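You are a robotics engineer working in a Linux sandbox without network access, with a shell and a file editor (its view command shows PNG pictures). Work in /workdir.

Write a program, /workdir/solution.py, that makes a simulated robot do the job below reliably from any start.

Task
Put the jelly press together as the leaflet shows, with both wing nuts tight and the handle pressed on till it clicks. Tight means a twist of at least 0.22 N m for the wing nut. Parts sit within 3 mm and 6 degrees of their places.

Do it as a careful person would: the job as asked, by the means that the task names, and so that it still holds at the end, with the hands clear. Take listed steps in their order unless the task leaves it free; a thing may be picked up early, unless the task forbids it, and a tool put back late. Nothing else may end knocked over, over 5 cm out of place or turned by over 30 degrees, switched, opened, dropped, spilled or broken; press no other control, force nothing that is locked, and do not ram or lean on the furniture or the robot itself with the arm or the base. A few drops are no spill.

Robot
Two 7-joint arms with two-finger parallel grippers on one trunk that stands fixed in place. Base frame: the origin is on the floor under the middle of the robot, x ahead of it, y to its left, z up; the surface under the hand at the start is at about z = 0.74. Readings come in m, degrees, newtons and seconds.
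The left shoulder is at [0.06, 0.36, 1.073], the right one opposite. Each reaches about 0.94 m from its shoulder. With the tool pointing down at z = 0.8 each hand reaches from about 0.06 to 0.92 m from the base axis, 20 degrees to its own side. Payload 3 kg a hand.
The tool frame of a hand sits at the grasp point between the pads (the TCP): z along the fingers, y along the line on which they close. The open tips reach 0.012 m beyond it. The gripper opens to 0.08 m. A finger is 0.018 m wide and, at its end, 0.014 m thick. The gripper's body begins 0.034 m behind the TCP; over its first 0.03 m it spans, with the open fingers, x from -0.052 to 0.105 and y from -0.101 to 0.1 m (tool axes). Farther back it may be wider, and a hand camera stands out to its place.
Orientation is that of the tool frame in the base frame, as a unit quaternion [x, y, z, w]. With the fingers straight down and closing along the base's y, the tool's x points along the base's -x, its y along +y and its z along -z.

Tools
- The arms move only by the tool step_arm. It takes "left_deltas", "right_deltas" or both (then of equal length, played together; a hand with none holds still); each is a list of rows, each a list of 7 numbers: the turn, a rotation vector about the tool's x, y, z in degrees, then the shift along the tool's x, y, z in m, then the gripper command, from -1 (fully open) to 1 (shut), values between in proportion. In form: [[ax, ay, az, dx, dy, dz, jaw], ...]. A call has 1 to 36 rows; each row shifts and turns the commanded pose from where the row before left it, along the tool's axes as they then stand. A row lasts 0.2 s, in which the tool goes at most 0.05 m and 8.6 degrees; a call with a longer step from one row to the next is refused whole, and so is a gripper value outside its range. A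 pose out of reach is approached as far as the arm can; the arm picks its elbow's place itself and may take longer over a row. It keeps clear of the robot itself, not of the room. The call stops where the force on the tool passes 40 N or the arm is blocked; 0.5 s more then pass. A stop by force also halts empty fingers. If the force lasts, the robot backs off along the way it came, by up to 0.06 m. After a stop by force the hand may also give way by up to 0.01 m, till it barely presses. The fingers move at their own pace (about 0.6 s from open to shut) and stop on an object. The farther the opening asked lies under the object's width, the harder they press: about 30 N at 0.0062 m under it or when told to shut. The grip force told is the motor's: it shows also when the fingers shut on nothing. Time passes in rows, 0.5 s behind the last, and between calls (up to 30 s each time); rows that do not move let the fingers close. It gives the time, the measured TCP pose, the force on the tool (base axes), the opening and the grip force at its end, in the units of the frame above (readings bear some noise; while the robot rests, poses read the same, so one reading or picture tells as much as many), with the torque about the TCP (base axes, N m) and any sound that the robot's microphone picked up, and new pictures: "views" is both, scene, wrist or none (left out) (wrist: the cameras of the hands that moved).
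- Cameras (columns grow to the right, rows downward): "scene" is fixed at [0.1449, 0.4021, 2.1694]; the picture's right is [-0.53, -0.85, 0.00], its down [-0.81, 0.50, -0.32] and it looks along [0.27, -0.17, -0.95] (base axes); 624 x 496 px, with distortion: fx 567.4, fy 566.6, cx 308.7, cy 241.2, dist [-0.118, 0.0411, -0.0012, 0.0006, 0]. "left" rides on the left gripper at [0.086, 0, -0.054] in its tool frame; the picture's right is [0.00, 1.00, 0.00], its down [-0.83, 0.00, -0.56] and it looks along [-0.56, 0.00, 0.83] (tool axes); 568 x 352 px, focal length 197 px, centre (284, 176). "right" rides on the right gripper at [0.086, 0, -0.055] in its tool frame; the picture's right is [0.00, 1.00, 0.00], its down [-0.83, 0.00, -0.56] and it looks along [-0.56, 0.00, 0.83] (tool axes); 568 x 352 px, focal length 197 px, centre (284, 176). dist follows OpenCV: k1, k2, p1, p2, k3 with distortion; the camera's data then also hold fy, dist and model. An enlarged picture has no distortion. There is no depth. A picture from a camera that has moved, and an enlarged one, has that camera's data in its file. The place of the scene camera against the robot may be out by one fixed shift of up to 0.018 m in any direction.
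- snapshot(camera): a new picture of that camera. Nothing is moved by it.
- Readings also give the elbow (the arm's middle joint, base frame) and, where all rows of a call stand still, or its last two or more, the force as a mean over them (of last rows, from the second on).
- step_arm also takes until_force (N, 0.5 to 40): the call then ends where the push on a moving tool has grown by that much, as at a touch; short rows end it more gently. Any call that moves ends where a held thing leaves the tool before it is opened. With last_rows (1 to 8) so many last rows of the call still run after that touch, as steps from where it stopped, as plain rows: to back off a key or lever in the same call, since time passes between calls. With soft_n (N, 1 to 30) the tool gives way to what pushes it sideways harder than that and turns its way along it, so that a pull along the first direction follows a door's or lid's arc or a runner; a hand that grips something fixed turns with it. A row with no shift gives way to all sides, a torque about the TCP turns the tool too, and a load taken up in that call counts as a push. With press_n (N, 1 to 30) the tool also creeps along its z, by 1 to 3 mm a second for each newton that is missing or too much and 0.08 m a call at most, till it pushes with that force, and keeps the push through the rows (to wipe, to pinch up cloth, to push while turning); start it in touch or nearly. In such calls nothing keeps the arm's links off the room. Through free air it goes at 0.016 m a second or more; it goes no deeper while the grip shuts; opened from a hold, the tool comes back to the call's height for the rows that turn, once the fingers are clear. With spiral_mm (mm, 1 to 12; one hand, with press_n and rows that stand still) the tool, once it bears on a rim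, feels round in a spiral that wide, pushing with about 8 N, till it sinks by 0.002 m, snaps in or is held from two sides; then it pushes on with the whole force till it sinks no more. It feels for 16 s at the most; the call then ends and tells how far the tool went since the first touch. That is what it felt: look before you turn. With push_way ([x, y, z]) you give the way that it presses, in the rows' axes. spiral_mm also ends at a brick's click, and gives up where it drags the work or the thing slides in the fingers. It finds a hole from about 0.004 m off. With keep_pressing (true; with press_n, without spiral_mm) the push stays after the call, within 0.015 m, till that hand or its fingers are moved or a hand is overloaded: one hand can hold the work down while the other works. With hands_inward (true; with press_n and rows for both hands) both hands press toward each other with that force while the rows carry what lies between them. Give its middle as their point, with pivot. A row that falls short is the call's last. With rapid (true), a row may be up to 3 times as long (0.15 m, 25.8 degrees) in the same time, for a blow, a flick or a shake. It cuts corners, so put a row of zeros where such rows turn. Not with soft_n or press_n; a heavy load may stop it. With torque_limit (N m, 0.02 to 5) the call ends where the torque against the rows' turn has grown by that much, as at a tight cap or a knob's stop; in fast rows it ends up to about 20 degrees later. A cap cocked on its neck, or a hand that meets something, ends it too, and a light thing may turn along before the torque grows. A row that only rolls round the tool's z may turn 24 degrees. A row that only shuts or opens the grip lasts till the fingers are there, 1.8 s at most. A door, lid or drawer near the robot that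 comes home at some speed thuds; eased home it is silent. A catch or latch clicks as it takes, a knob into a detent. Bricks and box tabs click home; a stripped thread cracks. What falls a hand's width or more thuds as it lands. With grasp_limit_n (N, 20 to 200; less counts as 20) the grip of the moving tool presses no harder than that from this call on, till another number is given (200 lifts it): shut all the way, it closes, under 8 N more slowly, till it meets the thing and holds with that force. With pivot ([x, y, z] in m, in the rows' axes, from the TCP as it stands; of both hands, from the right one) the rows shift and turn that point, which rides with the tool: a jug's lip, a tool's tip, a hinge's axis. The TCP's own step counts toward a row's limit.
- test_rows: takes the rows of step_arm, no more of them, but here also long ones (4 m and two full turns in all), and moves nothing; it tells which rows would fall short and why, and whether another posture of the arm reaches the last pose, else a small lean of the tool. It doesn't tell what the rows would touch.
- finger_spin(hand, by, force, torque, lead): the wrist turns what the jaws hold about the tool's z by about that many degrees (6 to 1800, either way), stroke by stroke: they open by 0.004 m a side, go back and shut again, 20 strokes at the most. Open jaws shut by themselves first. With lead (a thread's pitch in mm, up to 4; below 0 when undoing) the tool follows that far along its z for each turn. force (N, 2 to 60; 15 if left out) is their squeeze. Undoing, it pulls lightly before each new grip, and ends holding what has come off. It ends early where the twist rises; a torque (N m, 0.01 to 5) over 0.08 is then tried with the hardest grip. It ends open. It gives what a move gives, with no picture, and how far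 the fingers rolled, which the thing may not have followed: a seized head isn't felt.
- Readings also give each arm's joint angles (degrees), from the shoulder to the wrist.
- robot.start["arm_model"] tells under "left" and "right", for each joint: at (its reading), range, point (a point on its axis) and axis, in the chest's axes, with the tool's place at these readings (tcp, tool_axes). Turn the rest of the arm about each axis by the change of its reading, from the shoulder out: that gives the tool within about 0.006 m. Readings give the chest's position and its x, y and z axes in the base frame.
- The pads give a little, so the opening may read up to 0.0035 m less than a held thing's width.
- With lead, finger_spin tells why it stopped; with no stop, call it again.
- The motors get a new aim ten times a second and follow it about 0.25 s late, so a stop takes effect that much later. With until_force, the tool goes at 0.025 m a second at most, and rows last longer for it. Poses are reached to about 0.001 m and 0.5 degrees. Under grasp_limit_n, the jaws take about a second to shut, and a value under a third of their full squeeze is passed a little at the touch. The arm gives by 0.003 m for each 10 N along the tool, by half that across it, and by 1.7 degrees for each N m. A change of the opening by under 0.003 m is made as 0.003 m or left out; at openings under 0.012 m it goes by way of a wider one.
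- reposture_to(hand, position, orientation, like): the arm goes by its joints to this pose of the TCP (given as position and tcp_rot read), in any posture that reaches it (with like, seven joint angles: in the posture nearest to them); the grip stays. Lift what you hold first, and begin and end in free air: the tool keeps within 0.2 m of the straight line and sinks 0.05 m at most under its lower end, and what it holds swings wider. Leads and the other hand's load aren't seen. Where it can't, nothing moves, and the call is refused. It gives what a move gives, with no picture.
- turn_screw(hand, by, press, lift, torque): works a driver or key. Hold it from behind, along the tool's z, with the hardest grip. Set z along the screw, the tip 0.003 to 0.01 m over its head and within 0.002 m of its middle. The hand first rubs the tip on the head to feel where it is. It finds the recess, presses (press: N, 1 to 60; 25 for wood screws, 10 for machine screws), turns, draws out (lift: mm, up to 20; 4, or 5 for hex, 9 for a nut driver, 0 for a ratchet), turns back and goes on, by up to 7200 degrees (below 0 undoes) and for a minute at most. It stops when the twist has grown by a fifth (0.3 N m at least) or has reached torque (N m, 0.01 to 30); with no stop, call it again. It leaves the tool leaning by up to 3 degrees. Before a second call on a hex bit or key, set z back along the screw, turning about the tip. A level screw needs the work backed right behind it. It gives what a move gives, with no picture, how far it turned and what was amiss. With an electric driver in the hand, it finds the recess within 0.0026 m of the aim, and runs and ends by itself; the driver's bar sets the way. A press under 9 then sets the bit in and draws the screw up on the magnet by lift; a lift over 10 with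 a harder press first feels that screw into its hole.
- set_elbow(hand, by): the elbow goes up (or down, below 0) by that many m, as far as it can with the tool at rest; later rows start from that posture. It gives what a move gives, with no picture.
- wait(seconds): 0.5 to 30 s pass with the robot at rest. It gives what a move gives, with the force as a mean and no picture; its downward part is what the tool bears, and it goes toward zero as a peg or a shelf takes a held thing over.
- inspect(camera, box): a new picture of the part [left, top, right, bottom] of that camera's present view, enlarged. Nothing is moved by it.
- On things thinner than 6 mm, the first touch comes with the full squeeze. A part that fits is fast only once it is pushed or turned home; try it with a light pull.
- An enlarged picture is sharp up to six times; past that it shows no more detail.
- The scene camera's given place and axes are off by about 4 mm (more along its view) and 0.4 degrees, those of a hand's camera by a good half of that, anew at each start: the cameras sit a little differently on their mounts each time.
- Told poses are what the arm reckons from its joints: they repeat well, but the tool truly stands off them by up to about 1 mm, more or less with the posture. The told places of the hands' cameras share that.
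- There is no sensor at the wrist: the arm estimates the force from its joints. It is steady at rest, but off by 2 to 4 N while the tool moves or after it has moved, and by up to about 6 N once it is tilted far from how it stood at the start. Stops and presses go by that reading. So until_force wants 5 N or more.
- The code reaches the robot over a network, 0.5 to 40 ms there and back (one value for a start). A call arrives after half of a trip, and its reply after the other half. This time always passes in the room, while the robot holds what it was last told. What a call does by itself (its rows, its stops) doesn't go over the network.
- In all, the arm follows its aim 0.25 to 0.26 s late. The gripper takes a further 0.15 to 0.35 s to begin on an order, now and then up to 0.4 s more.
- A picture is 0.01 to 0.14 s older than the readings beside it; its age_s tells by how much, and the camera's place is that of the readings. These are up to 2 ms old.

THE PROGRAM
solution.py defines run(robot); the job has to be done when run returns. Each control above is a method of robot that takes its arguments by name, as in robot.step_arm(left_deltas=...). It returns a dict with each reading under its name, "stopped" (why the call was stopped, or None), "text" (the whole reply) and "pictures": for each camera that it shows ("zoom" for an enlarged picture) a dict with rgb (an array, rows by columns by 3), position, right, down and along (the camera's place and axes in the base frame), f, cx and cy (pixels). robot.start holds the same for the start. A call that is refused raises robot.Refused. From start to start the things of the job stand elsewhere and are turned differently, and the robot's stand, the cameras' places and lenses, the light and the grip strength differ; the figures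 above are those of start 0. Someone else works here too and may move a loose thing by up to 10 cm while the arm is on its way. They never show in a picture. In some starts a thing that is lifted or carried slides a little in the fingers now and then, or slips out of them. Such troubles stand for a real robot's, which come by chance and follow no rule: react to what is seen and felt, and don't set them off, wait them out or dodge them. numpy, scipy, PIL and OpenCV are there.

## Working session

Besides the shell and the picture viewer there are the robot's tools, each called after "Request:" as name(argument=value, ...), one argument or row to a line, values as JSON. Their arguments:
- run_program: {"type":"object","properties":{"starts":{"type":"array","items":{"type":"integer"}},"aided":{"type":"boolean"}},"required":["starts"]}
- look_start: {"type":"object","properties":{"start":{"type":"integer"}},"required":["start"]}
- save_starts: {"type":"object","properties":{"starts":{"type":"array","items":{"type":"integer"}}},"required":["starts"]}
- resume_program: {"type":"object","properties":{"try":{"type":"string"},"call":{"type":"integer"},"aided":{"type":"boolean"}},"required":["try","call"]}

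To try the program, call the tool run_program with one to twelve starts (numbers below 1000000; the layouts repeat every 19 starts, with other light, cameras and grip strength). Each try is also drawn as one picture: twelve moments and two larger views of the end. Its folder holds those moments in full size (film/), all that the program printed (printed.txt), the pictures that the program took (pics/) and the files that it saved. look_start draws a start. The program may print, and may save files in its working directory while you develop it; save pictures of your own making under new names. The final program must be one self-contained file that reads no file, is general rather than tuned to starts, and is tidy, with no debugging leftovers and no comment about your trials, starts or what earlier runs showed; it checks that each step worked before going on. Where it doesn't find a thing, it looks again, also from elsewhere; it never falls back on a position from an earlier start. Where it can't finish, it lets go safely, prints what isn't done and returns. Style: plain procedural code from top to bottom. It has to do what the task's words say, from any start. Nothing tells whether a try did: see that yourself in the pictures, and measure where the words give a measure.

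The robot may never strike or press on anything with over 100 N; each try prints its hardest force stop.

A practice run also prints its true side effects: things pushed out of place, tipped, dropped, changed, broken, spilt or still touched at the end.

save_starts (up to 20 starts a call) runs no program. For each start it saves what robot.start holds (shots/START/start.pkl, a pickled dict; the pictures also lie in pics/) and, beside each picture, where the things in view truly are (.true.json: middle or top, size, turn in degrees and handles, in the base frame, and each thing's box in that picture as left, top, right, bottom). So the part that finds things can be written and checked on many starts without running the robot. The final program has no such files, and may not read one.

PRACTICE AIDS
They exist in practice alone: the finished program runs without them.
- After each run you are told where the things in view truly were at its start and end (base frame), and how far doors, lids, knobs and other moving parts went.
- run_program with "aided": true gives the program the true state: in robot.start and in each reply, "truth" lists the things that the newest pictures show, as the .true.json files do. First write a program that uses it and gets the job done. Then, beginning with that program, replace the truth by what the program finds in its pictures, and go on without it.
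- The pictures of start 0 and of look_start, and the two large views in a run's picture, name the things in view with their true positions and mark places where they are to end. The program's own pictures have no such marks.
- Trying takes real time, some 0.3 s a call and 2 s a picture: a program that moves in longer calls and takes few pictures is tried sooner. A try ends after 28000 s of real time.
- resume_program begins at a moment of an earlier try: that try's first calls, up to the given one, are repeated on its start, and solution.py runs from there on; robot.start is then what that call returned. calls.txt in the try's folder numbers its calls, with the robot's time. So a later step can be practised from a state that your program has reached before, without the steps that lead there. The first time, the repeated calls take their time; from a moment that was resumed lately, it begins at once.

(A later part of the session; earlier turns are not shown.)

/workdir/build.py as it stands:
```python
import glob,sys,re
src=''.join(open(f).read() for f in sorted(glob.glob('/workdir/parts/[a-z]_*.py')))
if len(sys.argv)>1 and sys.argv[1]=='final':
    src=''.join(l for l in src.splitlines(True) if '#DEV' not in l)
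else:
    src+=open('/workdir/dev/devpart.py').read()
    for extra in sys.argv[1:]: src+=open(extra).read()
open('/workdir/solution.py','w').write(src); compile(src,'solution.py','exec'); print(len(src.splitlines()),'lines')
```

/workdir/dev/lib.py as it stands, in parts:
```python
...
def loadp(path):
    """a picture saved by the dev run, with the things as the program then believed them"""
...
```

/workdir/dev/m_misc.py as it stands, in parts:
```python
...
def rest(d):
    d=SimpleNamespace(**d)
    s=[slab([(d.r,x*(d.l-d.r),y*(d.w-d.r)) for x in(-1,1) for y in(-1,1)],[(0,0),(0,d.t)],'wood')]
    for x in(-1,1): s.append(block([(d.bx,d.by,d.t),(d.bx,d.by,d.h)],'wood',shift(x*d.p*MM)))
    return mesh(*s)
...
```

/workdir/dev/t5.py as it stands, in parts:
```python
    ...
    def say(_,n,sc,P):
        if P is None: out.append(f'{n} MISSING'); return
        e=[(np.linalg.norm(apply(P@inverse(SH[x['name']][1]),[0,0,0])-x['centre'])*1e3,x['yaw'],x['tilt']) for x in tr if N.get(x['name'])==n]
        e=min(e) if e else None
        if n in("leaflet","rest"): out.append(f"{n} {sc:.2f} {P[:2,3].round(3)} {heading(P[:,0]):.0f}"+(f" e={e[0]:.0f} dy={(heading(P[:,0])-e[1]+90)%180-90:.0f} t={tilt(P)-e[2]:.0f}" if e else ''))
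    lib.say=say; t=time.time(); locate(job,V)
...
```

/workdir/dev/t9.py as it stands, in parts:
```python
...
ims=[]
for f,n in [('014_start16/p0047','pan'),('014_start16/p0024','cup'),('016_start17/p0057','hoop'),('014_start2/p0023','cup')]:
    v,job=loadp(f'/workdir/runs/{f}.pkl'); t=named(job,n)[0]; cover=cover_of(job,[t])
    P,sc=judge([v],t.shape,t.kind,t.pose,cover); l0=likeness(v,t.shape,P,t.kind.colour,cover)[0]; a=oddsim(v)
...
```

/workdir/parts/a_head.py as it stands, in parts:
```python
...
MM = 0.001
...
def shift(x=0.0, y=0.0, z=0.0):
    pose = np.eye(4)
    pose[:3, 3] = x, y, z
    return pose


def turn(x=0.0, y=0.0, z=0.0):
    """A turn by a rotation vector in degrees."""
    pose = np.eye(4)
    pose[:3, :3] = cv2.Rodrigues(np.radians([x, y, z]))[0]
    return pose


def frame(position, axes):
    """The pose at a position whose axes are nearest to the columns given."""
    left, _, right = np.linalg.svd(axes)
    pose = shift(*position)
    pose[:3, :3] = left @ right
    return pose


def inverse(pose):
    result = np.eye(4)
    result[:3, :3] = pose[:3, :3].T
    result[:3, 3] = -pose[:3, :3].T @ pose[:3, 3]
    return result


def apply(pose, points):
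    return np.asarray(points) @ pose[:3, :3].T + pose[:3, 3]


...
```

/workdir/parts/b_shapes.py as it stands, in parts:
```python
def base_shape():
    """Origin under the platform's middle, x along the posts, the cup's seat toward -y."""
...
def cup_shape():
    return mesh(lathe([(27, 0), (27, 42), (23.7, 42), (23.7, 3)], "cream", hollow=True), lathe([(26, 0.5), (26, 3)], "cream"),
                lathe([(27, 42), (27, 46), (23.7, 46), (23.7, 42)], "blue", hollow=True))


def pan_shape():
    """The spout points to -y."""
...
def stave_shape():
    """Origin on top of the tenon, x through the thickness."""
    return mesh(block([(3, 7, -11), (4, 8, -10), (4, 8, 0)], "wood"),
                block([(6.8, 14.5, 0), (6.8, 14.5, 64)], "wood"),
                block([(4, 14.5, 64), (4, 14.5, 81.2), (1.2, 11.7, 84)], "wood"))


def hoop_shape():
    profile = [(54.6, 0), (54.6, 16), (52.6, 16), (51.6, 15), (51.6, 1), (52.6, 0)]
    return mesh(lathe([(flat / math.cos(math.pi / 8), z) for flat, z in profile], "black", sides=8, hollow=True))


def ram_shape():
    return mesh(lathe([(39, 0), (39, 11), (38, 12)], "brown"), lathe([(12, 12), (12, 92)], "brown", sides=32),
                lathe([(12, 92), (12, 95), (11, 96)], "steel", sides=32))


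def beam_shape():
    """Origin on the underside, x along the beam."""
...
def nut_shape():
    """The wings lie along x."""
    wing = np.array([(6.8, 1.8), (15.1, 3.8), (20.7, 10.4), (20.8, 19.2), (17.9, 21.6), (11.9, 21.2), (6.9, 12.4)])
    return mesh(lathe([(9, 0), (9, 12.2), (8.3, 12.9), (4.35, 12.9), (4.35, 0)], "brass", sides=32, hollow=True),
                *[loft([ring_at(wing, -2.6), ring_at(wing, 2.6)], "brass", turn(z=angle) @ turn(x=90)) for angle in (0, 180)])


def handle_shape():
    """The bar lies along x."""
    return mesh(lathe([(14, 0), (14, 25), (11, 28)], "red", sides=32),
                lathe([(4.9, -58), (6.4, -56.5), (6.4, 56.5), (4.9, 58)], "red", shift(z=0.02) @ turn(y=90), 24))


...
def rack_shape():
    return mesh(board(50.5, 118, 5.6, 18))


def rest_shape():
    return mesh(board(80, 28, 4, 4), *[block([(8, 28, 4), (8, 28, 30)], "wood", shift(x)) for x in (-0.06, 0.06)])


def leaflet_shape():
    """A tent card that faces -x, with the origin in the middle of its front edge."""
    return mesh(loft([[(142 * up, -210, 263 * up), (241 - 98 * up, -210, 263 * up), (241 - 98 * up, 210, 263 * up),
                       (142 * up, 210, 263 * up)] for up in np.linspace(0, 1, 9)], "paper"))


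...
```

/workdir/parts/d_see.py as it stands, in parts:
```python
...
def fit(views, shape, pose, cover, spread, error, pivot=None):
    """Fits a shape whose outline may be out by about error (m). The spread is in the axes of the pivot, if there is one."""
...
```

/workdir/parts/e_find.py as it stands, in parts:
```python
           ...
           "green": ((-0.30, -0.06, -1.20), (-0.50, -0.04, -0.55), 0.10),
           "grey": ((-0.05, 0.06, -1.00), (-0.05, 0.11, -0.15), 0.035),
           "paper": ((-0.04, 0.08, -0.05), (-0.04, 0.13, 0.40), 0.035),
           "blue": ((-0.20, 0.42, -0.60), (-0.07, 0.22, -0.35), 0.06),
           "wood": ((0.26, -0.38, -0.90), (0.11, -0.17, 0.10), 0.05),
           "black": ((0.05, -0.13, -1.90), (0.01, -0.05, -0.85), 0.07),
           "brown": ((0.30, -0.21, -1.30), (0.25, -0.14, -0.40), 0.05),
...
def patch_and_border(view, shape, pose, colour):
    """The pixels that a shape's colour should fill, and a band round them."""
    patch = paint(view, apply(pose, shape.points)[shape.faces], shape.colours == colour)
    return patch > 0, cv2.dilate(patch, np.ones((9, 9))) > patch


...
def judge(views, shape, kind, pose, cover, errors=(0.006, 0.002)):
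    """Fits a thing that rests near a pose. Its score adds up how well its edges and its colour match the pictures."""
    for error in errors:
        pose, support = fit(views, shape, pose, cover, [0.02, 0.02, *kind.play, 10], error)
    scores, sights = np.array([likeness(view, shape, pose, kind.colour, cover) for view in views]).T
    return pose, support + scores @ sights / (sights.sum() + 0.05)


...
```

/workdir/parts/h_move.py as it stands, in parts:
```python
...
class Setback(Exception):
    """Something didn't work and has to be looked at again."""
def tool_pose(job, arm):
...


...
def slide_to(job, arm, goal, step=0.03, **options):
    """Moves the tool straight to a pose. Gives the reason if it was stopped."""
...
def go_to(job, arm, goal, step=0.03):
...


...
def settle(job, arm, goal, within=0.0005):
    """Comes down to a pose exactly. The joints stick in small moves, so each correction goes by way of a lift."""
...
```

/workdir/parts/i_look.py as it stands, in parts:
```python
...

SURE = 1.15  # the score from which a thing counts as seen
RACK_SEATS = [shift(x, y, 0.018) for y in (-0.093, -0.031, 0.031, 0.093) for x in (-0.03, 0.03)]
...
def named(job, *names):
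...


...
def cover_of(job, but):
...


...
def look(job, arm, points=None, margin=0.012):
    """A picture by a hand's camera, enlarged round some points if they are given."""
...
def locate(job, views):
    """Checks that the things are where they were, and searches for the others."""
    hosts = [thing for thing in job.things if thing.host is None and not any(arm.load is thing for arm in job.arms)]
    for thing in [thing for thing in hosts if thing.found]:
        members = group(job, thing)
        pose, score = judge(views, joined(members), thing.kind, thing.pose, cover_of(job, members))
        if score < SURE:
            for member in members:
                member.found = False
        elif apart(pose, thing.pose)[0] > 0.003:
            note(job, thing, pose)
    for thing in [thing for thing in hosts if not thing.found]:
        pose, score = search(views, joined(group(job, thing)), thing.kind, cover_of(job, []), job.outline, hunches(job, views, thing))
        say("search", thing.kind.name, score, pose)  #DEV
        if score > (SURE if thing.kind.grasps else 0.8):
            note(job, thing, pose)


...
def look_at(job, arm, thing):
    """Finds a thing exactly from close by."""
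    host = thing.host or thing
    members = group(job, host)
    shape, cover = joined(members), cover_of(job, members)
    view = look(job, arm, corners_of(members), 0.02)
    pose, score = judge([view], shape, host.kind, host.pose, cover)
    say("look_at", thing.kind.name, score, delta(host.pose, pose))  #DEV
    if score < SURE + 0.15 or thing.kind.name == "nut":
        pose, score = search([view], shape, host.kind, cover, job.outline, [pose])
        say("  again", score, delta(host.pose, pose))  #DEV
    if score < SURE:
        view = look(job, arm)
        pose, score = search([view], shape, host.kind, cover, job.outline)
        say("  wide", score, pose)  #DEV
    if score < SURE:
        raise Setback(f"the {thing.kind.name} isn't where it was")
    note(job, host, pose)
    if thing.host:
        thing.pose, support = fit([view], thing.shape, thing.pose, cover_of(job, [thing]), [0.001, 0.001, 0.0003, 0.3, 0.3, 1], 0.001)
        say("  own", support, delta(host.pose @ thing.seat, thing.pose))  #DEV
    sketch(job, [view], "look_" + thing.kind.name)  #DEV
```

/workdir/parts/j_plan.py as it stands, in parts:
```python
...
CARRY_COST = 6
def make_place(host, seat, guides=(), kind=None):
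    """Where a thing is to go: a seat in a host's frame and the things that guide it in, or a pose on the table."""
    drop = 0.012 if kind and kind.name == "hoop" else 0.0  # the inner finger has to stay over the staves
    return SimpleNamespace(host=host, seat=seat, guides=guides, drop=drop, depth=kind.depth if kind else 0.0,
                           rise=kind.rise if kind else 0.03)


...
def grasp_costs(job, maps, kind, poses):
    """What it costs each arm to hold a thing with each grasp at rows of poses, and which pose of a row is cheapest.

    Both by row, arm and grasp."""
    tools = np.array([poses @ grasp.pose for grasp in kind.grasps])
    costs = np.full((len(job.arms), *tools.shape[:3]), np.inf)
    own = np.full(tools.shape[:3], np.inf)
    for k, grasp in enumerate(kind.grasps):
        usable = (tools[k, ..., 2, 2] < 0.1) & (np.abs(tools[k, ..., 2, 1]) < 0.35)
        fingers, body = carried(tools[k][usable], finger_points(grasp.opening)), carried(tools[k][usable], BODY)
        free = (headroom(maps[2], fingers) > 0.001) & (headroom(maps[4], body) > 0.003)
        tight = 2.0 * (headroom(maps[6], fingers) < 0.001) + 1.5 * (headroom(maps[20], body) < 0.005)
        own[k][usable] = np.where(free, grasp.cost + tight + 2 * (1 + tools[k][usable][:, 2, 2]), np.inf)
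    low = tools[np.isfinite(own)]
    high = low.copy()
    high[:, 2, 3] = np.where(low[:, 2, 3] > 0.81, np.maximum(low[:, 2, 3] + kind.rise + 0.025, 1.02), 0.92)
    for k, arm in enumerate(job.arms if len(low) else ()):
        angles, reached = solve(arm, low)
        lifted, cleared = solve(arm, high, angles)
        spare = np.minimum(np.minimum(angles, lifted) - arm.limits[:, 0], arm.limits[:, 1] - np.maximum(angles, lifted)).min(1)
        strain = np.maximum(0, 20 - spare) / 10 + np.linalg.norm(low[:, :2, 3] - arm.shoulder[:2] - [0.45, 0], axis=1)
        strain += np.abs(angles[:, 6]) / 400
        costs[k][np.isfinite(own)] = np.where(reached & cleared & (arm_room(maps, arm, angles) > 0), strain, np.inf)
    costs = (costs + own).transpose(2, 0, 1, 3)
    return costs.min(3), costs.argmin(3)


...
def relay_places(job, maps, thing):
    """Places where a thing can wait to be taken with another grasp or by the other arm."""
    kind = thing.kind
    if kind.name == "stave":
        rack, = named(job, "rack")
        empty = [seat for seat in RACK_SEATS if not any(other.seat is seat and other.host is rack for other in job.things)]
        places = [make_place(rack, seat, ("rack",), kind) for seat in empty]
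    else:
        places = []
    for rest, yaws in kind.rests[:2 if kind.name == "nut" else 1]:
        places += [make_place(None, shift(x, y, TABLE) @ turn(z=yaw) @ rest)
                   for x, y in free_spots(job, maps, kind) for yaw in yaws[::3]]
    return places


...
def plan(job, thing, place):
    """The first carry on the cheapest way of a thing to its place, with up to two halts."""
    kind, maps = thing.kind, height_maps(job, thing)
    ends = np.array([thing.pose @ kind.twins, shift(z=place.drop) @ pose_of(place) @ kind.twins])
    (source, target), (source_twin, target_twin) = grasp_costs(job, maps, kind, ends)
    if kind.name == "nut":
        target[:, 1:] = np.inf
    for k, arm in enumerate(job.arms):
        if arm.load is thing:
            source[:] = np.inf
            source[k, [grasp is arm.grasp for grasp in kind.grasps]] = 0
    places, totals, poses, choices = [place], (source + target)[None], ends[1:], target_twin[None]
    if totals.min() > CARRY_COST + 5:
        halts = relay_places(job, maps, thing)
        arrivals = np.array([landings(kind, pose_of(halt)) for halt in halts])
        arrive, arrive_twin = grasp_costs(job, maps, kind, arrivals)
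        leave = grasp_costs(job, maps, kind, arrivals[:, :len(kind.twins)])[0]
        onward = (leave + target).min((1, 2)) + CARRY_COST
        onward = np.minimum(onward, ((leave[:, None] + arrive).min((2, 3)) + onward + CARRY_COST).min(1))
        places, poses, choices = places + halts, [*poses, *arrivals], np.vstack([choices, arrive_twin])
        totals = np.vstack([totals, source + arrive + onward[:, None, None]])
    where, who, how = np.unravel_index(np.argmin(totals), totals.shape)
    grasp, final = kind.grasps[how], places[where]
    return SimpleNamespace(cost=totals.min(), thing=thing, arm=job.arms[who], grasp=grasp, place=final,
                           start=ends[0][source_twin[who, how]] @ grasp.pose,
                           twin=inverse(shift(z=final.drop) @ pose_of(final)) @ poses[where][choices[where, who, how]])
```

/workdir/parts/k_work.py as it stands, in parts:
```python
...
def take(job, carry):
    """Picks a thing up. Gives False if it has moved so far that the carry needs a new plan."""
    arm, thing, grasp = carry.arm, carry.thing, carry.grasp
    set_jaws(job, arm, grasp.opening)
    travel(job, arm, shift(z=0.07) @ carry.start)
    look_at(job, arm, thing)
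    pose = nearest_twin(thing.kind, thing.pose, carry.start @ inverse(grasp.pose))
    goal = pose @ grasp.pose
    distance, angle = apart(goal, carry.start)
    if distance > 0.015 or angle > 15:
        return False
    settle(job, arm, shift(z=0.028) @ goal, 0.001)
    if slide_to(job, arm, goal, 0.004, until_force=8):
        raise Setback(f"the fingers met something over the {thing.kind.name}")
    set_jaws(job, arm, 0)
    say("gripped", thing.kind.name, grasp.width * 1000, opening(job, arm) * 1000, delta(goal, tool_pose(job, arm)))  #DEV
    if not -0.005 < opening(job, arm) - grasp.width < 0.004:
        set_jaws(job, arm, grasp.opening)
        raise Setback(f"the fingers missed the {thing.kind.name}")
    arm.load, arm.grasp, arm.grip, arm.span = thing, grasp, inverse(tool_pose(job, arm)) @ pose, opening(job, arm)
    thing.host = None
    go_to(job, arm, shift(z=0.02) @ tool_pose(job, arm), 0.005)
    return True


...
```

View /workdir/tmp/s.png

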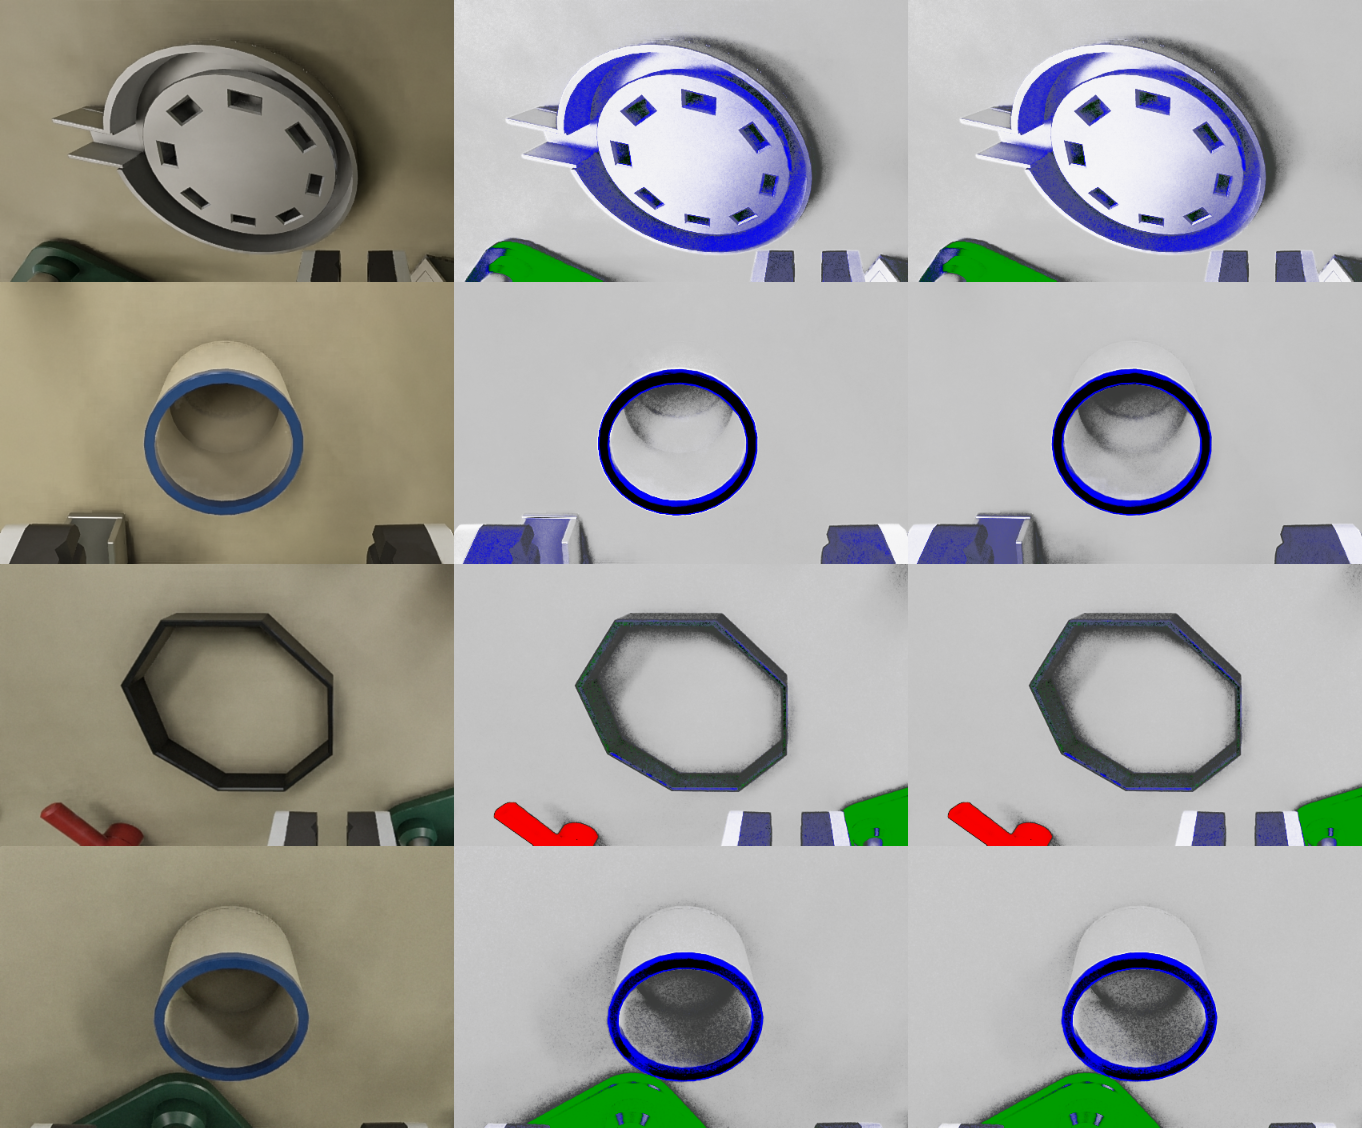

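```bash
cd /workdir/dev && cat > t10.py <<'E'
from lib import *
for f,n,col in [('014_start16/p0047','pan','grey'),('014_start2/p0046','pan','grey'),('016_start17/p0014','pan','grey'),('014_start16/p0024','cup','blue'),('014_start2/p0023','cup','blue'),('016_start17/p0057','hoop','black')]:
    v,job=loadp(f'/workdir/runs/{f}.pkl'); t=named(job,n)[0]; cover=cover_of(job,[t])
    P,sc=judge([v],t.shape,t.kind,t.pose,cover); m=cv2.erode(patch_and_border(v,t.shape,P,col)[0].astype(np.uint8),np.ones((5,5)))>0
    L=np.log((v.smooth[m]+20)/(v.white+20)); T=np.c_[L[:,0]-L[:,1],L[:,2]-L[:,1],L.mean(1)]; T=T[np.argsort(T[:,2])]
    print(n,[np.median(c,0).round(2).tolist() for c in np.array_split(T,4)])
E
python t10.py
```

```text
pan [[-0.05000000074505806, 0.14000000059604645, -0.7400000095367432], [-0.03999999910593033, 0.15000000596046448, -0.1599999964237213], [-0.03999999910593033, 0.1599999964237213, 0.18000000715255737], [-0.03999999910593033, 0.17000000178813934, 0.33000001311302185]]
pan [[-0.05999999865889549, 0.12999999523162842, -0.7099999785423279], [-0.05000000074505806, 0.10999999940395355, -0.33000001311302185], [-0.03999999910593033, 0.11999999731779099, -0.20000000298023224], [-0.03999999910593033, 0.14000000059604645, -0.05000000074505806]]
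pan [[-0.03999999910593033, 0.12999999523162842, -0.7699999809265137], [-0.029999999329447746, 0.07999999821186066, -0.3799999952316284], [-0.029999999329447746, 0.10999999940395355, -0.23999999463558197], [-0.03999999910593033, 0.14000000059604645, -0.009999999776482582]]
cup [[-0.38999998569488525, 0.5799999833106995, -0.44999998807907104], [-0.4099999964237213, 0.5799999833106995, -0.38999998569488525], [-0.4399999976158142, 0.5899999737739563, -0.33000001311302185], [-0.3100000023841858, 0.5099999904632568, -0.2800000011920929]]
cup [[-0.30000001192092896, 0.5199999809265137, -1.0], [-0.4099999964237213, 0.5699999928474426, -0.8299999833106995], [-0.3499999940395355, 0.5099999904632568, -0.7300000190734863], [-0.25999999046325684, 0.44999998807907104, -0.6000000238418579]]
hoop [[-0.019999999552965164, 0.03999999910593033, -1.4199999570846558], [-0.029999999329447746, 0.05000000074505806, -1.3200000524520874], [-0.029999999329447746, 0.07000000029802322, -1.2000000476837158], [0.0, -0.009999999776482582, -0.8199999928474426]]
```

```bash
cd /workdir && python - <<'E'
p='parts/e_find.py'; s=open(p).read()
s=s.replace('"grey": ((-0.05, 0.06, -1.00), (-0.05, 0.11, -0.15), 0.035)','"grey": ((-0.05, 0.09, -1.00), (-0.04, 0.14, 0.15), 0.04)')
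s=s.replace('"blue": ((-0.20, 0.42, -0.60), (-0.07, 0.22, -0.35), 0.06)','"blue": ((-0.40, 0.60, -0.70), (-0.09, 0.26, -0.40), 0.07)')
s=s.replace('"black": ((0.05, -0.13, -1.90), (0.01, -0.05, -0.85), 0.07)','"black": ((0.02, -0.04, -1.90), (0.01, -0.04, -0.90), 0.07)')
open(p,'w').write(s)
p='parts/i_look.py'; s=open(p).read()
s=s.replace("SURE = 1.15  # the score from which a thing counts as seen","SURE, SURE_CLOSE = 1.12, 0.95  # the scores from which a thing counts as seen, from afar and in an enlarged picture")
s=s.replace("if score < SURE + 0.15 or","if score < SURE or").replace('''    if score < SURE:
        view = look(job, arm)''','''    if score < SURE_CLOSE:
        view = look(job, arm)''').replace('''    if score < SURE:
        raise Setback(f"the {thing.kind.name} isn't''','''    if score < SURE_CLOSE:
        raise Setback(f"the {thing.kind.name} isn't''')
open(p,'w').write(s)
p='parts/j_plan.py'; s=open(p).read()
s=s.replace('''    drop = 0.012 if kind and kind.name == "hoop" else 0.0  # the inner finger has to stay over the staves
    return SimpleNamespace(host=host, seat=seat, guides=guides, drop=drop, depth=kind.depth if kind else 0.0,
                           rise=kind.rise if kind else 0.03)
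''','''    depth, drop, rise = kind.fit if kind else (0.0, 0.0, 0.03)
    return SimpleNamespace(host=host, seat=seat, guides=guides, depth=depth, drop=drop, rise=rise)
''')
s=s.replace("kind.rise + 0.025","kind.fit[2] + 0.025").replace("< 0.35)","< 0.45)")
s=s.replace('''    own = np.full(tools.shape[:3], np.inf)
''','''    own = np.full(tools.shape[:3], np.inf)
    slants = np.degrees(np.arccos(np.clip(np.sum(poses[..., :3, 2] * poses[:, :1, :3, 2], -1), -1, 1)))
''')
s=s.replace('''        own[k][usable] = np.where(free, grasp.cost + tight + 2 * (1 + tools[k][usable][:, 2, 2]), np.inf)
''','''        own[k][usable] = np.where(free, tight, np.inf)
        own[k] += grasp.cost + grasp.lying * (poses[..., 2, 2] < 0.7) + slants / 10 + 2 * (1 + tools[k, ..., 2, 2])
''')
s=s.replace('''    if kind.name == "nut":
        target[:, 1:] = np.inf
''','''    target[:, [not grasp.final for grasp in kind.grasps]] = np.inf
''')
s=s.replace('kind.rests[:2 if kind.name == "nut" else 1]','kind.rests[:2]')
s=s.replace("if totals.min() > CARRY_COST + 5:","if totals.min() > CARRY_COST + 3:")
open(p,'w').write(s)
p='parts/k_work.py'; s=open(p).read()
s=s.replace('''    settle(job, arm, shift(z=0.028) @ goal, 0.001)
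    if slide_to(job, arm, goal, 0.004, until_force=8):
        raise Setback(f"the fingers met something over the {thing.kind.name}")
''','''    nudge = pose[:3, :3] @ grasp.nudge
    settle(job, arm, shift(z=0.028) @ shift(*-0.003 * nudge) @ goal, 0.001)
    if slide_to(job, arm, shift(*-0.003 * nudge) @ goal, 0.004, until_force=8):
        raise Setback(f"the fingers met something over the {thing.kind.name}")
    if nudge.any():
        go_to(job, arm, shift(*0.002 * nudge) @ goal, 0.003)
        pose = tool_pose(job, arm) @ inverse(grasp.pose)
''')
open(p,'w').write(s)
p='dev/t8.py'; s=open(p).read()
s=s.replace("k.rise","k.fit[2]").replace(">.35",">.45")
open(p,'w').write(s)
E
cat > parts/f_kinds.py <<'E'


# ---------------------------------------------------------------- the kinds of things, and how to hold them

X, Y, Z = np.eye(3)


def leans(most, least=0):
    return [lean for lean in range(-most, most + 1, 15) if abs(lean) >= least]


def pinches(point, up, closing, width, cover, angles, gap=6, cost=0, lying=0, final=True, nudge=(0, 0, 0)):
    """Grasps of a point (mm) from the side called up, leaning by some angles about the line on which the fingers close.

    The fingers' ends pass the point by cover, and stand off by gap a side before they shut.
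    lying: what the grasp costs more unless the thing is upright. final: whether it will do for fitting the thing.
    nudge: a way in which the fingers slide till their edges bear on the thing."""
    grasps = []
    for lean in angles:
        behind = 12 * math.cos(math.radians(lean)) + 9 * abs(math.sin(math.radians(lean))) - cover
        pose = frame((point + behind * up) * MM, np.c_[np.cross(up, closing), closing, -up]) @ turn(y=lean)
        grasps.append(SimpleNamespace(pose=pose, width=width * MM, opening=(width + 2 * gap) * MM, cost=cost + (lean / 40) ** 2,
                                      lying=lying, final=final, nudge=np.array(nudge)))
    return grasps


def pan_grasps():
    """By the spout, with the fingers' edges against the wall, which keeps the heavy pan from drooping."""
    grasps = []
    for lean in leans(30):
        out = 73.8 + 9 * math.cos(math.radians(lean)) + 12 * abs(math.sin(math.radians(lean)))
        for way in (X, -X):
            grasps += pinches((0, -out, 12), Z, way, 26.4, 8, [lean], cost=abs(lean) / 8, nudge=Y)
    return grasps


def beam_grasps():
    """By the square head or the boss. By the spindle's foot or beside the boss only to bring it nearer."""
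    grasps = pinches((0, 0, 58), Z, X, 9, 5.5, leans(75), lying=20) + pinches((0, 0, 58), Z, Y, 9, 5.5, leans(45), cost=2, lying=20)
    grasps += pinches((0, 0, 22), Z, X, 28, 5.5, leans(90, 30), cost=1, nudge=-Z / 2)
    grasps += pinches((0, 0, -9), -Z, X, 12.7, 6, leans(90, 45), cost=2, final=False)
    return grasps + [grasp for x in (-28, 28) for way in (Z, -Z)
                     for grasp in pinches((x, 0, 8), Y, way, 16, 8, leans(30), cost=4, final=False)]


def nut_grasps():
    """By the wing tips from the top. A lying one by the wing tips or end to end."""
    grasps = pinches((0, 0, 15), Z, X, 41.6, 5, [0])
    for side in (Y, -Y):
        grasps += pinches((0, 0, 15), side, X, 41.6, 7, (-50, -40, -25, 0, 25, 40, 50), cost=1, final=False)
        grasps += pinches((0, 0, 8), side, Z, 16, 6.5, leans(45), gap=9, cost=4, final=False)
    return grasps


def handle_grasps():
    """By the hub. By the bar only to bring it nearer."""
    grasps = []
    for angle in (0, -25, 25):
        grasps += pinches((0, 0, 18), Z, apply(turn(z=angle), Y), 28, 10, leans(45), cost=abs(angle) / 15)
        for way in (Y, -Y):
            grasps += pinches((44, 0, 20), *apply(turn(x=angle), [Z, way]), 12.8, 7, leans(45), gap=8, cost=2, final=False)
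    return grasps


def make_kind(name, shape, colour, rests, grasps=(), twins=2, fit=(0, 0, 0), play=(0.0005, 0.1, 0.1)):
    """rests: how it can lie, and at which turns to look for it. twins: in how many turns about its z it looks alike.

    fit: how far (mm) over its seat it begins to go in, is let go, and is held for a look.
    play: how far its height and its tilts may be off those of a rest."""
    return SimpleNamespace(name=name, shape=shape, colour=colour, rests=rests, grasps=grasps, play=play, fit=np.array(fit) * MM,
                           twins=np.array([turn(z=360 * k / twins) for k in range(twins)]))


def make_kinds():
    level, half, whole = np.eye(4), range(0, 180, 10), range(0, 360, 10)

    def aside(height, angle=90):
        return shift(z=height * MM) @ turn(x=angle)

    kinds = [make_kind("leaflet", leaflet_shape(), "paper", []),
             make_kind("base", base_shape(), "green", [(level, whole)]),
             make_kind("rack", rack_shape(), "wood", [(level, half)]),
             make_kind("rest", rest_shape(), "wood", [(level, half)]),
             make_kind("cup", cup_shape(), "blue", [(level, [0]), (aside(27), whole)],
                       pinches((0, 0, 36), Z, X, 54, 10, leans(90)), 24, (6, 0, 30)),
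             make_kind("pan", pan_shape(), "grey", [(level, whole)], pan_grasps(), 1, (11, 9, 25)),
             make_kind("stave", stave_shape(), "wood", [(shift(z=0.0068) @ turn(y=90), whole), (aside(14.5), whole)],
                       pinches((0, 0, 75), Z, X, 8, 7, leans(90), gap=5)
                       + pinches((0, 0, 75), Z, Y, 29, 7, leans(90), gap=5, cost=0.5), 2, (11, 0, 25)),
             make_kind("hoop", hoop_shape(), "black", [(level, range(0, 45, 9))],
                       [grasp for way in (X, -X) for grasp in pinches((53.1, 0, 13), Z, way, 3, 3.5, leans(45), gap=4)], 8, (20, 12, 35)),
             make_kind("ram", ram_shape(), "brown", [(level, [0]), (aside(37, 108), whole)],
                       pinches((0, 0, 88), Z, X, 24, 9, leans(90)), 24, (84, 0, 100)),
             make_kind("beam", beam_shape(), "green",
                       [(aside(17), whole), (shift(z=0.018), half), (shift(z=0.030), half), (shift(z=0.019) @ turn(y=10), whole)],
                       beam_grasps(), 2, (26, 0, 40), (0.004, 5, 5)),
             make_kind("nut", nut_shape(), "brass", [(level, half), (aside(9), whole)], nut_grasps(), 2, (10, 0, 25)),
             make_kind("handle", handle_shape(), "red", [(level, half)], handle_grasps(), 2, (14, 0, 30))]
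    return {kind.name: kind for kind in kinds}
E
python build.py; cd dev; (python t8.py 0 4 6 9 17 > /tmp/a.txt &  sed -i 's/if n in("leaflet","rest"): out/out/; s/ {P\[:2,3\].round(3)} {heading(P\[:,0\]):.0f}//; s/ dy={(heading(P\[:,0\])-e\[1\]+90)%180-90:.0f} t={tilt(P)-e\[2\]:.0f}//' t5.py; python t5.py 0 2 6 9 12 16 > /tmp/b.txt; wait); sed 's/| sta [^|]*//g' /tmp/a.txt; cat /tmp/b.txt
```

```text
1352 lines
START 0 20 s: cup l 1.7 w54 l15/15 2:0.87 2:0.90 | pan l 0.8 w26 l0/0 2:0.99 2:1.00 | hoo l 1.0 w3 l0/0 2:1.02 2:1.00 | ram l 0.9 w24 l0/0 2:0.99 3:1.10 | bea r 5.4 w9 l44/45 3:0.91 3:1.13 | nut r 8.3 w42 l0/0 3:0.90 2:0.88 RELAY | nut l 1.3 w42 l0/0 3:0.96 3:1.06 | nut l 30.7 w16 l15/15 2:0.90 3:0.88 RELAY | nut l 13.8 w42 l25/50 2:0.90 3:0.91 RELAY | nut l 2.2 w42 l0/0 3:0.90 3:1.06 | han r 14.9 w13 l29/29 2:1.00 2:1.07 RELAY | han l 1.2 w28 l15/15 3:1.02 3:1.04
START 4 20 s: cup r 2.0 w54 l15/15 3:0.99 3:0.93 | pan l 0.9 w26 l0/0 3:0.87 2:1.00 | hoo r 0.9 w3 l0/0 2:0.96 2:1.00 | ram l 0.8 w24 l0/0 3:0.90 3:1.10 | bea r 17.1 w28 l4/90 2:0.90 3:1.03 | nut l 13.9 w42 l25/50 3:0.90 3:1.06 RELAY | nut r 1.0 w42 l0/0 3:0.99 3:1.06 | nut r 22.0 w42 l0/0 3:0.96 2:0.87 RELAY | nut r 12.9 w42 l25/50 2:0.90 2:0.91 RELAY | nut r 0.8 w42 l0/0 3:0.90 2:1.06 | han r 1.6 w28 l15/15 2:0.87 2:1.04
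START 6 22 s: cup r 1.2 w54 l0/0 3:0.90 2:0.90 | pan l 2.0 w26 l0/0 3:0.87 2:1.00 | hoo l 1.0 w3 l0/0 2:0.99 2:1.00 | ram l 0.5 w24 l0/0 3:0.99 3:1.13 | bea r 6.7 w9 l18/30 3:0.90 3:1.07 | nut l 23.3 w42 l25/25 2:0.93 3:0.88 RELAY | nut l 13.6 w42 l25/50 3:0.90 3:0.91 RELAY | nut l 2.0 w42 l0/0 3:0.90 2:1.03 | nut r 22.6 w42 l25/25 2:0.93 2:0.88 RELAY | nut r 13.1 w42 l25/50 3:0.90 3:0.91 RELAY | nut r 1.4 w42 l0/0 3:0.90 2:1.03 | handle FAIL
START 9 16 s: cup l 2.1 w54 l0/0 2:0.87 2:0.93 | pan l 3.7 w26 l0/0 2:0.96 2:1.00 | hoo l 1.0 w3 l0/0 3:0.99 3:1.00 | ram l 0.8 w24 l15/15 2:0.96 2:1.07 | bea r 0.9 w9 l12/0 3:0.89 3:1.09 | nut l 13.6 w42 l25/50 2:0.90 3:1.06 RELAY | nut l 1.5 w42 l0/0 3:0.90 2:1.09 | nut r 16.5 w42 l50/25 3:0.87 3:0.91 RELAY | nut r 1.6 w42 l0/0 2:0.90 3:1.03 | han r 7.0 w28 l15/15 2:0.93 2:1.04
START 17 22 s: cup l 3.0 w54 l30/30 2:0.88 3:0.99 | pan r 1.2 w26 l0/0 3:0.96 3:1.00 | hoo r 0.9 w3 l15/15 2:0.99 2:1.00 | ram l 0.6 w24 l0/0 3:0.99 3:1.13 | bea r 11.6 w28 l13/75 3:0.88 3:1.06 | nut l 13.2 w42 l25/50 2:0.96 2:0.88 RELAY | nut r 1.2 w42 l0/0 3:0.90 2:1.03 | nut FAIL | han r 0.8 w28 l0/0 2:0.87 2:1.04
start 0 [ 0.41 -0.55] [1.1  0.85]
base 1.74 e=1 | leaflet 1.20 | rack 1.66 | pan 1.42 e=1 | beam 1.57 e=3 | rest 1.52 | ram 1.66 e=2 | hoop 1.45 e=1 | cup 1.46 e=1 | handle 1.67 | nut 1.35 e=2 | nut 1.32 e=0 21
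start 2 [ 0.31 -0.55] [1.1  0.85]
base 1.73 e=2 | leaflet 1.30 | rack 1.60 | pan 1.55 e=1 | beam 1.63 e=3 | rest 1.69 | ram 1.75 e=1 | hoop 1.56 e=2 | cup 1.60 e=2 | handle 1.73 | nut 1.50 e=1 | nut 1.41 e=2 19
start 6 [ 0.31 -0.6 ] [1.1  0.81]
base 1.75 e=3 | leaflet 1.23 | rack 1.60 | pan 1.57 e=4 | beam 1.50 e=5 | rest 1.57 | ram 1.69 e=5 | hoop 1.50 e=1 | cup 1.54 e=3 | handle 1.71 | nut 1.43 e=5 | nut 1.31 e=1 19
start 9 [ 0.37 -0.6 ] [1.1  0.81]
base 1.78 e=2 | leaflet 1.18 | rack 1.69 | pan 1.49 e=3 | beam 1.73 e=13 | rest 1.64 | ram 1.72 e=2 | hoop 1.44 e=2 | cup 1.51 e=2 | handle 1.64 | nut 1.52 e=1 | nut 1.49 e=4 22
start 12 [ 0.27 -0.58] [1.1  0.86]
base 1.72 e=4 | leaflet 1.27 | rack 1.56 | pan 1.43 e=6 | beam 1.34 e=4 | rest 1.54 | ram 1.54 e=11 | hoop 1.29 e=2 | cup 1.38 e=2 | handle 1.57 | nut 1.46 e=5 | nut 1.45 e=3 25
start 16 [ 0.32 -0.7 ] [1.1  0.71]
base 1.74 e=2 | leaflet 1.15 | rack 1.57 | pan 1.56 e=2 | beam 1.62 e=5 | rest 1.04 | ram 1.69 e=1 | hoop 1.49 e=2 | cup 1.32 e=2 | handle 1.68 | nut 1.36 e=5 | nut 1.29 e=2 17
```

Request:
run_program(
  starts=[2,16],
  aided=true,
)

```text
start 2: the program ran to its end; ended at 295 s after 181 calls; force stops 0; side effects: press pan is still touched; picture: runs/017_start2/film.png
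truly, at the start (base frame, m): press base middle [0.604, 0.183, 0.852], turned 1.0 degrees; juice cup middle [0.422, 0.246, 0.763], turned -16.0 degrees; juice pan middle [0.542, 0.465, 0.752], turned -13.0 degrees; oak stave middle [0.37, -0.036, 0.794], turned 11.0 degrees; oak stave middle [0.382, -0.097, 0.794], turned 11.0 degrees; oak stave middle [0.394, -0.157, 0.794], turned 11.0 degrees; oak stave middle [0.405, -0.218, 0.794], turned 11.0 degrees; oak stave middle [0.429, -0.024, 0.794], turned 11.0 degrees; oak stave middle [0.441, -0.085, 0.794], turned 11.0 degrees; oak stave middle [0.452, -0.146, 0.794], turned 11.0 degrees; oak stave middle [0.464, -0.207, 0.794], turned 11.0 degrees; basket hoop middle [0.574, -0.111, 0.748], turned -98.0 degrees; press ram middle [0.384, 0.449, 0.788], turned -7.0 degrees; cross beam middle [0.73, -0.219, 0.781], turned 96.0 degrees; wing nut middle [0.712, 0.407, 0.749], turned -29.0 degrees; wing nut middle [0.344, -0.317, 0.749], turned 120.0 degrees
truly, at the end (base frame, m): press base middle [0.604, 0.183, 0.852], turned 1.0 degrees; juice cup middle [0.605, 0.102, 0.774], turned -49.0 degrees; juice pan middle [0.281, 0.571, 1.141], turned 135.0 degrees; oak stave middle [0.37, -0.036, 0.794], turned 11.0 degrees; oak stave middle [0.382, -0.097, 0.794], turned 11.0 degrees; oak stave middle [0.394, -0.157, 0.794], turned 11.0 degrees; oak stave middle [0.405, -0.218, 0.794], turned 11.0 degrees; oak stave middle [0.429, -0.024, 0.794], turned 11.0 degrees; oak stave middle [0.441, -0.085, 0.794], turned 11.0 degrees; oak stave middle [0.452, -0.146, 0.794], turned 11.0 degrees; oak stave middle [0.464, -0.207, 0.794], turned 11.0 degrees; basket hoop middle [0.574, -0.111, 0.748], turned -98.0 degrees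; press ram middle [0.384, 0.449, 0.788], turned -7.0 degrees; cross beam middle [0.73, -0.219, 0.781], turned 96.0 degrees; wing nut middle [0.712, 0.407, 0.749], turned -29.0 degrees; wing nut middle [0.344, -0.317, 0.749], turned 120.0 degrees
Trying again: the fingers missed the cup.
Trying again: the pan or its place isn't in sight.
Trying again: the pan or its place isn't in sight.
Trying again: the pan or its place isn't in sight.
Trying again: the pan or its place isn't in sight.
Trying again: the pan or its place isn't in sight.
Trying again: the pan or its place isn't in sight.
Trying again: the pan or its place isn't in sight.
Trying again: the pan or its place isn't in sight.
Not done: pan

start 16: the program ran to its end; ended at 479 s after 356 calls; force stops 0; side effects: none; picture: runs/017_start16/film.png
truly, at the start (base frame, m): press base middle [0.508, 0.035, 0.852], turned -69.0 degrees; juice cup middle [0.513, 0.35, 0.763], turned 99.0 degrees; juice pan middle [0.659, 0.289, 0.752], turned -90.0 degrees; oak stave middle [0.398, -0.185, 0.794], turned -5.0 degrees; oak stave middle [0.393, -0.247, 0.794], turned -5.0 degrees; oak stave middle [0.387, -0.309, 0.794], turned -5.0 degrees; oak stave middle [0.382, -0.371, 0.794], turned -5.0 degrees; oak stave middle [0.458, -0.191, 0.794], turned -5.0 degrees; oak stave middle [0.453, -0.253, 0.794], turned -5.0 degrees; oak stave middle [0.447, -0.314, 0.794], turned -5.0 degrees; oak stave middle [0.441, -0.376, 0.794], turned -5.0 degrees; basket hoop middle [0.596, -0.253, 0.748], turned -87.0 degrees; press ram middle [0.407, 0.265, 0.788], turned 175.0 degrees; cross beam middle [0.631, -0.464, 0.793], turned -27.0 degrees; wing nut middle [0.82, 0.452, 0.749], turned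 -99.0 degrees; wing nut middle [0.708, -0.097, 0.749], turned -19.0 degrees
truly, at the end (base frame, m): press base middle [0.508, 0.035, 0.852], turned -69.0 degrees; juice cup middle [0.432, 0.007, 0.774], turned -29.0 degrees; juice pan middle [0.53, 0.043, 0.816], turned -69.0 degrees; oak stave middle [0.499, 0.066, 0.856], turned -24.0 degrees; oak stave middle [0.585, 0.028, 0.856], turned -24.0 degrees; oak stave middle [0.586, 0.064, 0.856], turned 21.0 degrees; oak stave middle [0.498, 0.03, 0.856], turned 20.0 degrees; oak stave middle [0.523, 0.004, 0.856], turned 66.0 degrees; oak stave middle [0.562, 0.09, 0.856], turned 65.0 degrees; oak stave middle [0.525, 0.091, 0.856], turned -69.0 degrees; oak stave middle [0.559, 0.004, 0.856], turned 111.0 degrees; basket hoop middle [0.542, 0.047, 0.892], turned -24.0 degrees; press ram middle [0.542, 0.047, 0.868], turned 164.0 degrees; cross beam middle [0.542, 0.048, 0.962], turned -69.0 degrees; wing nut middle [0.82, 0.452, 0.749], turned -99.0 degrees; wing nut middle [0.708, -0.097, 0.749], turned -19.0 degrees
Trying again: the fingers missed the beam.
```

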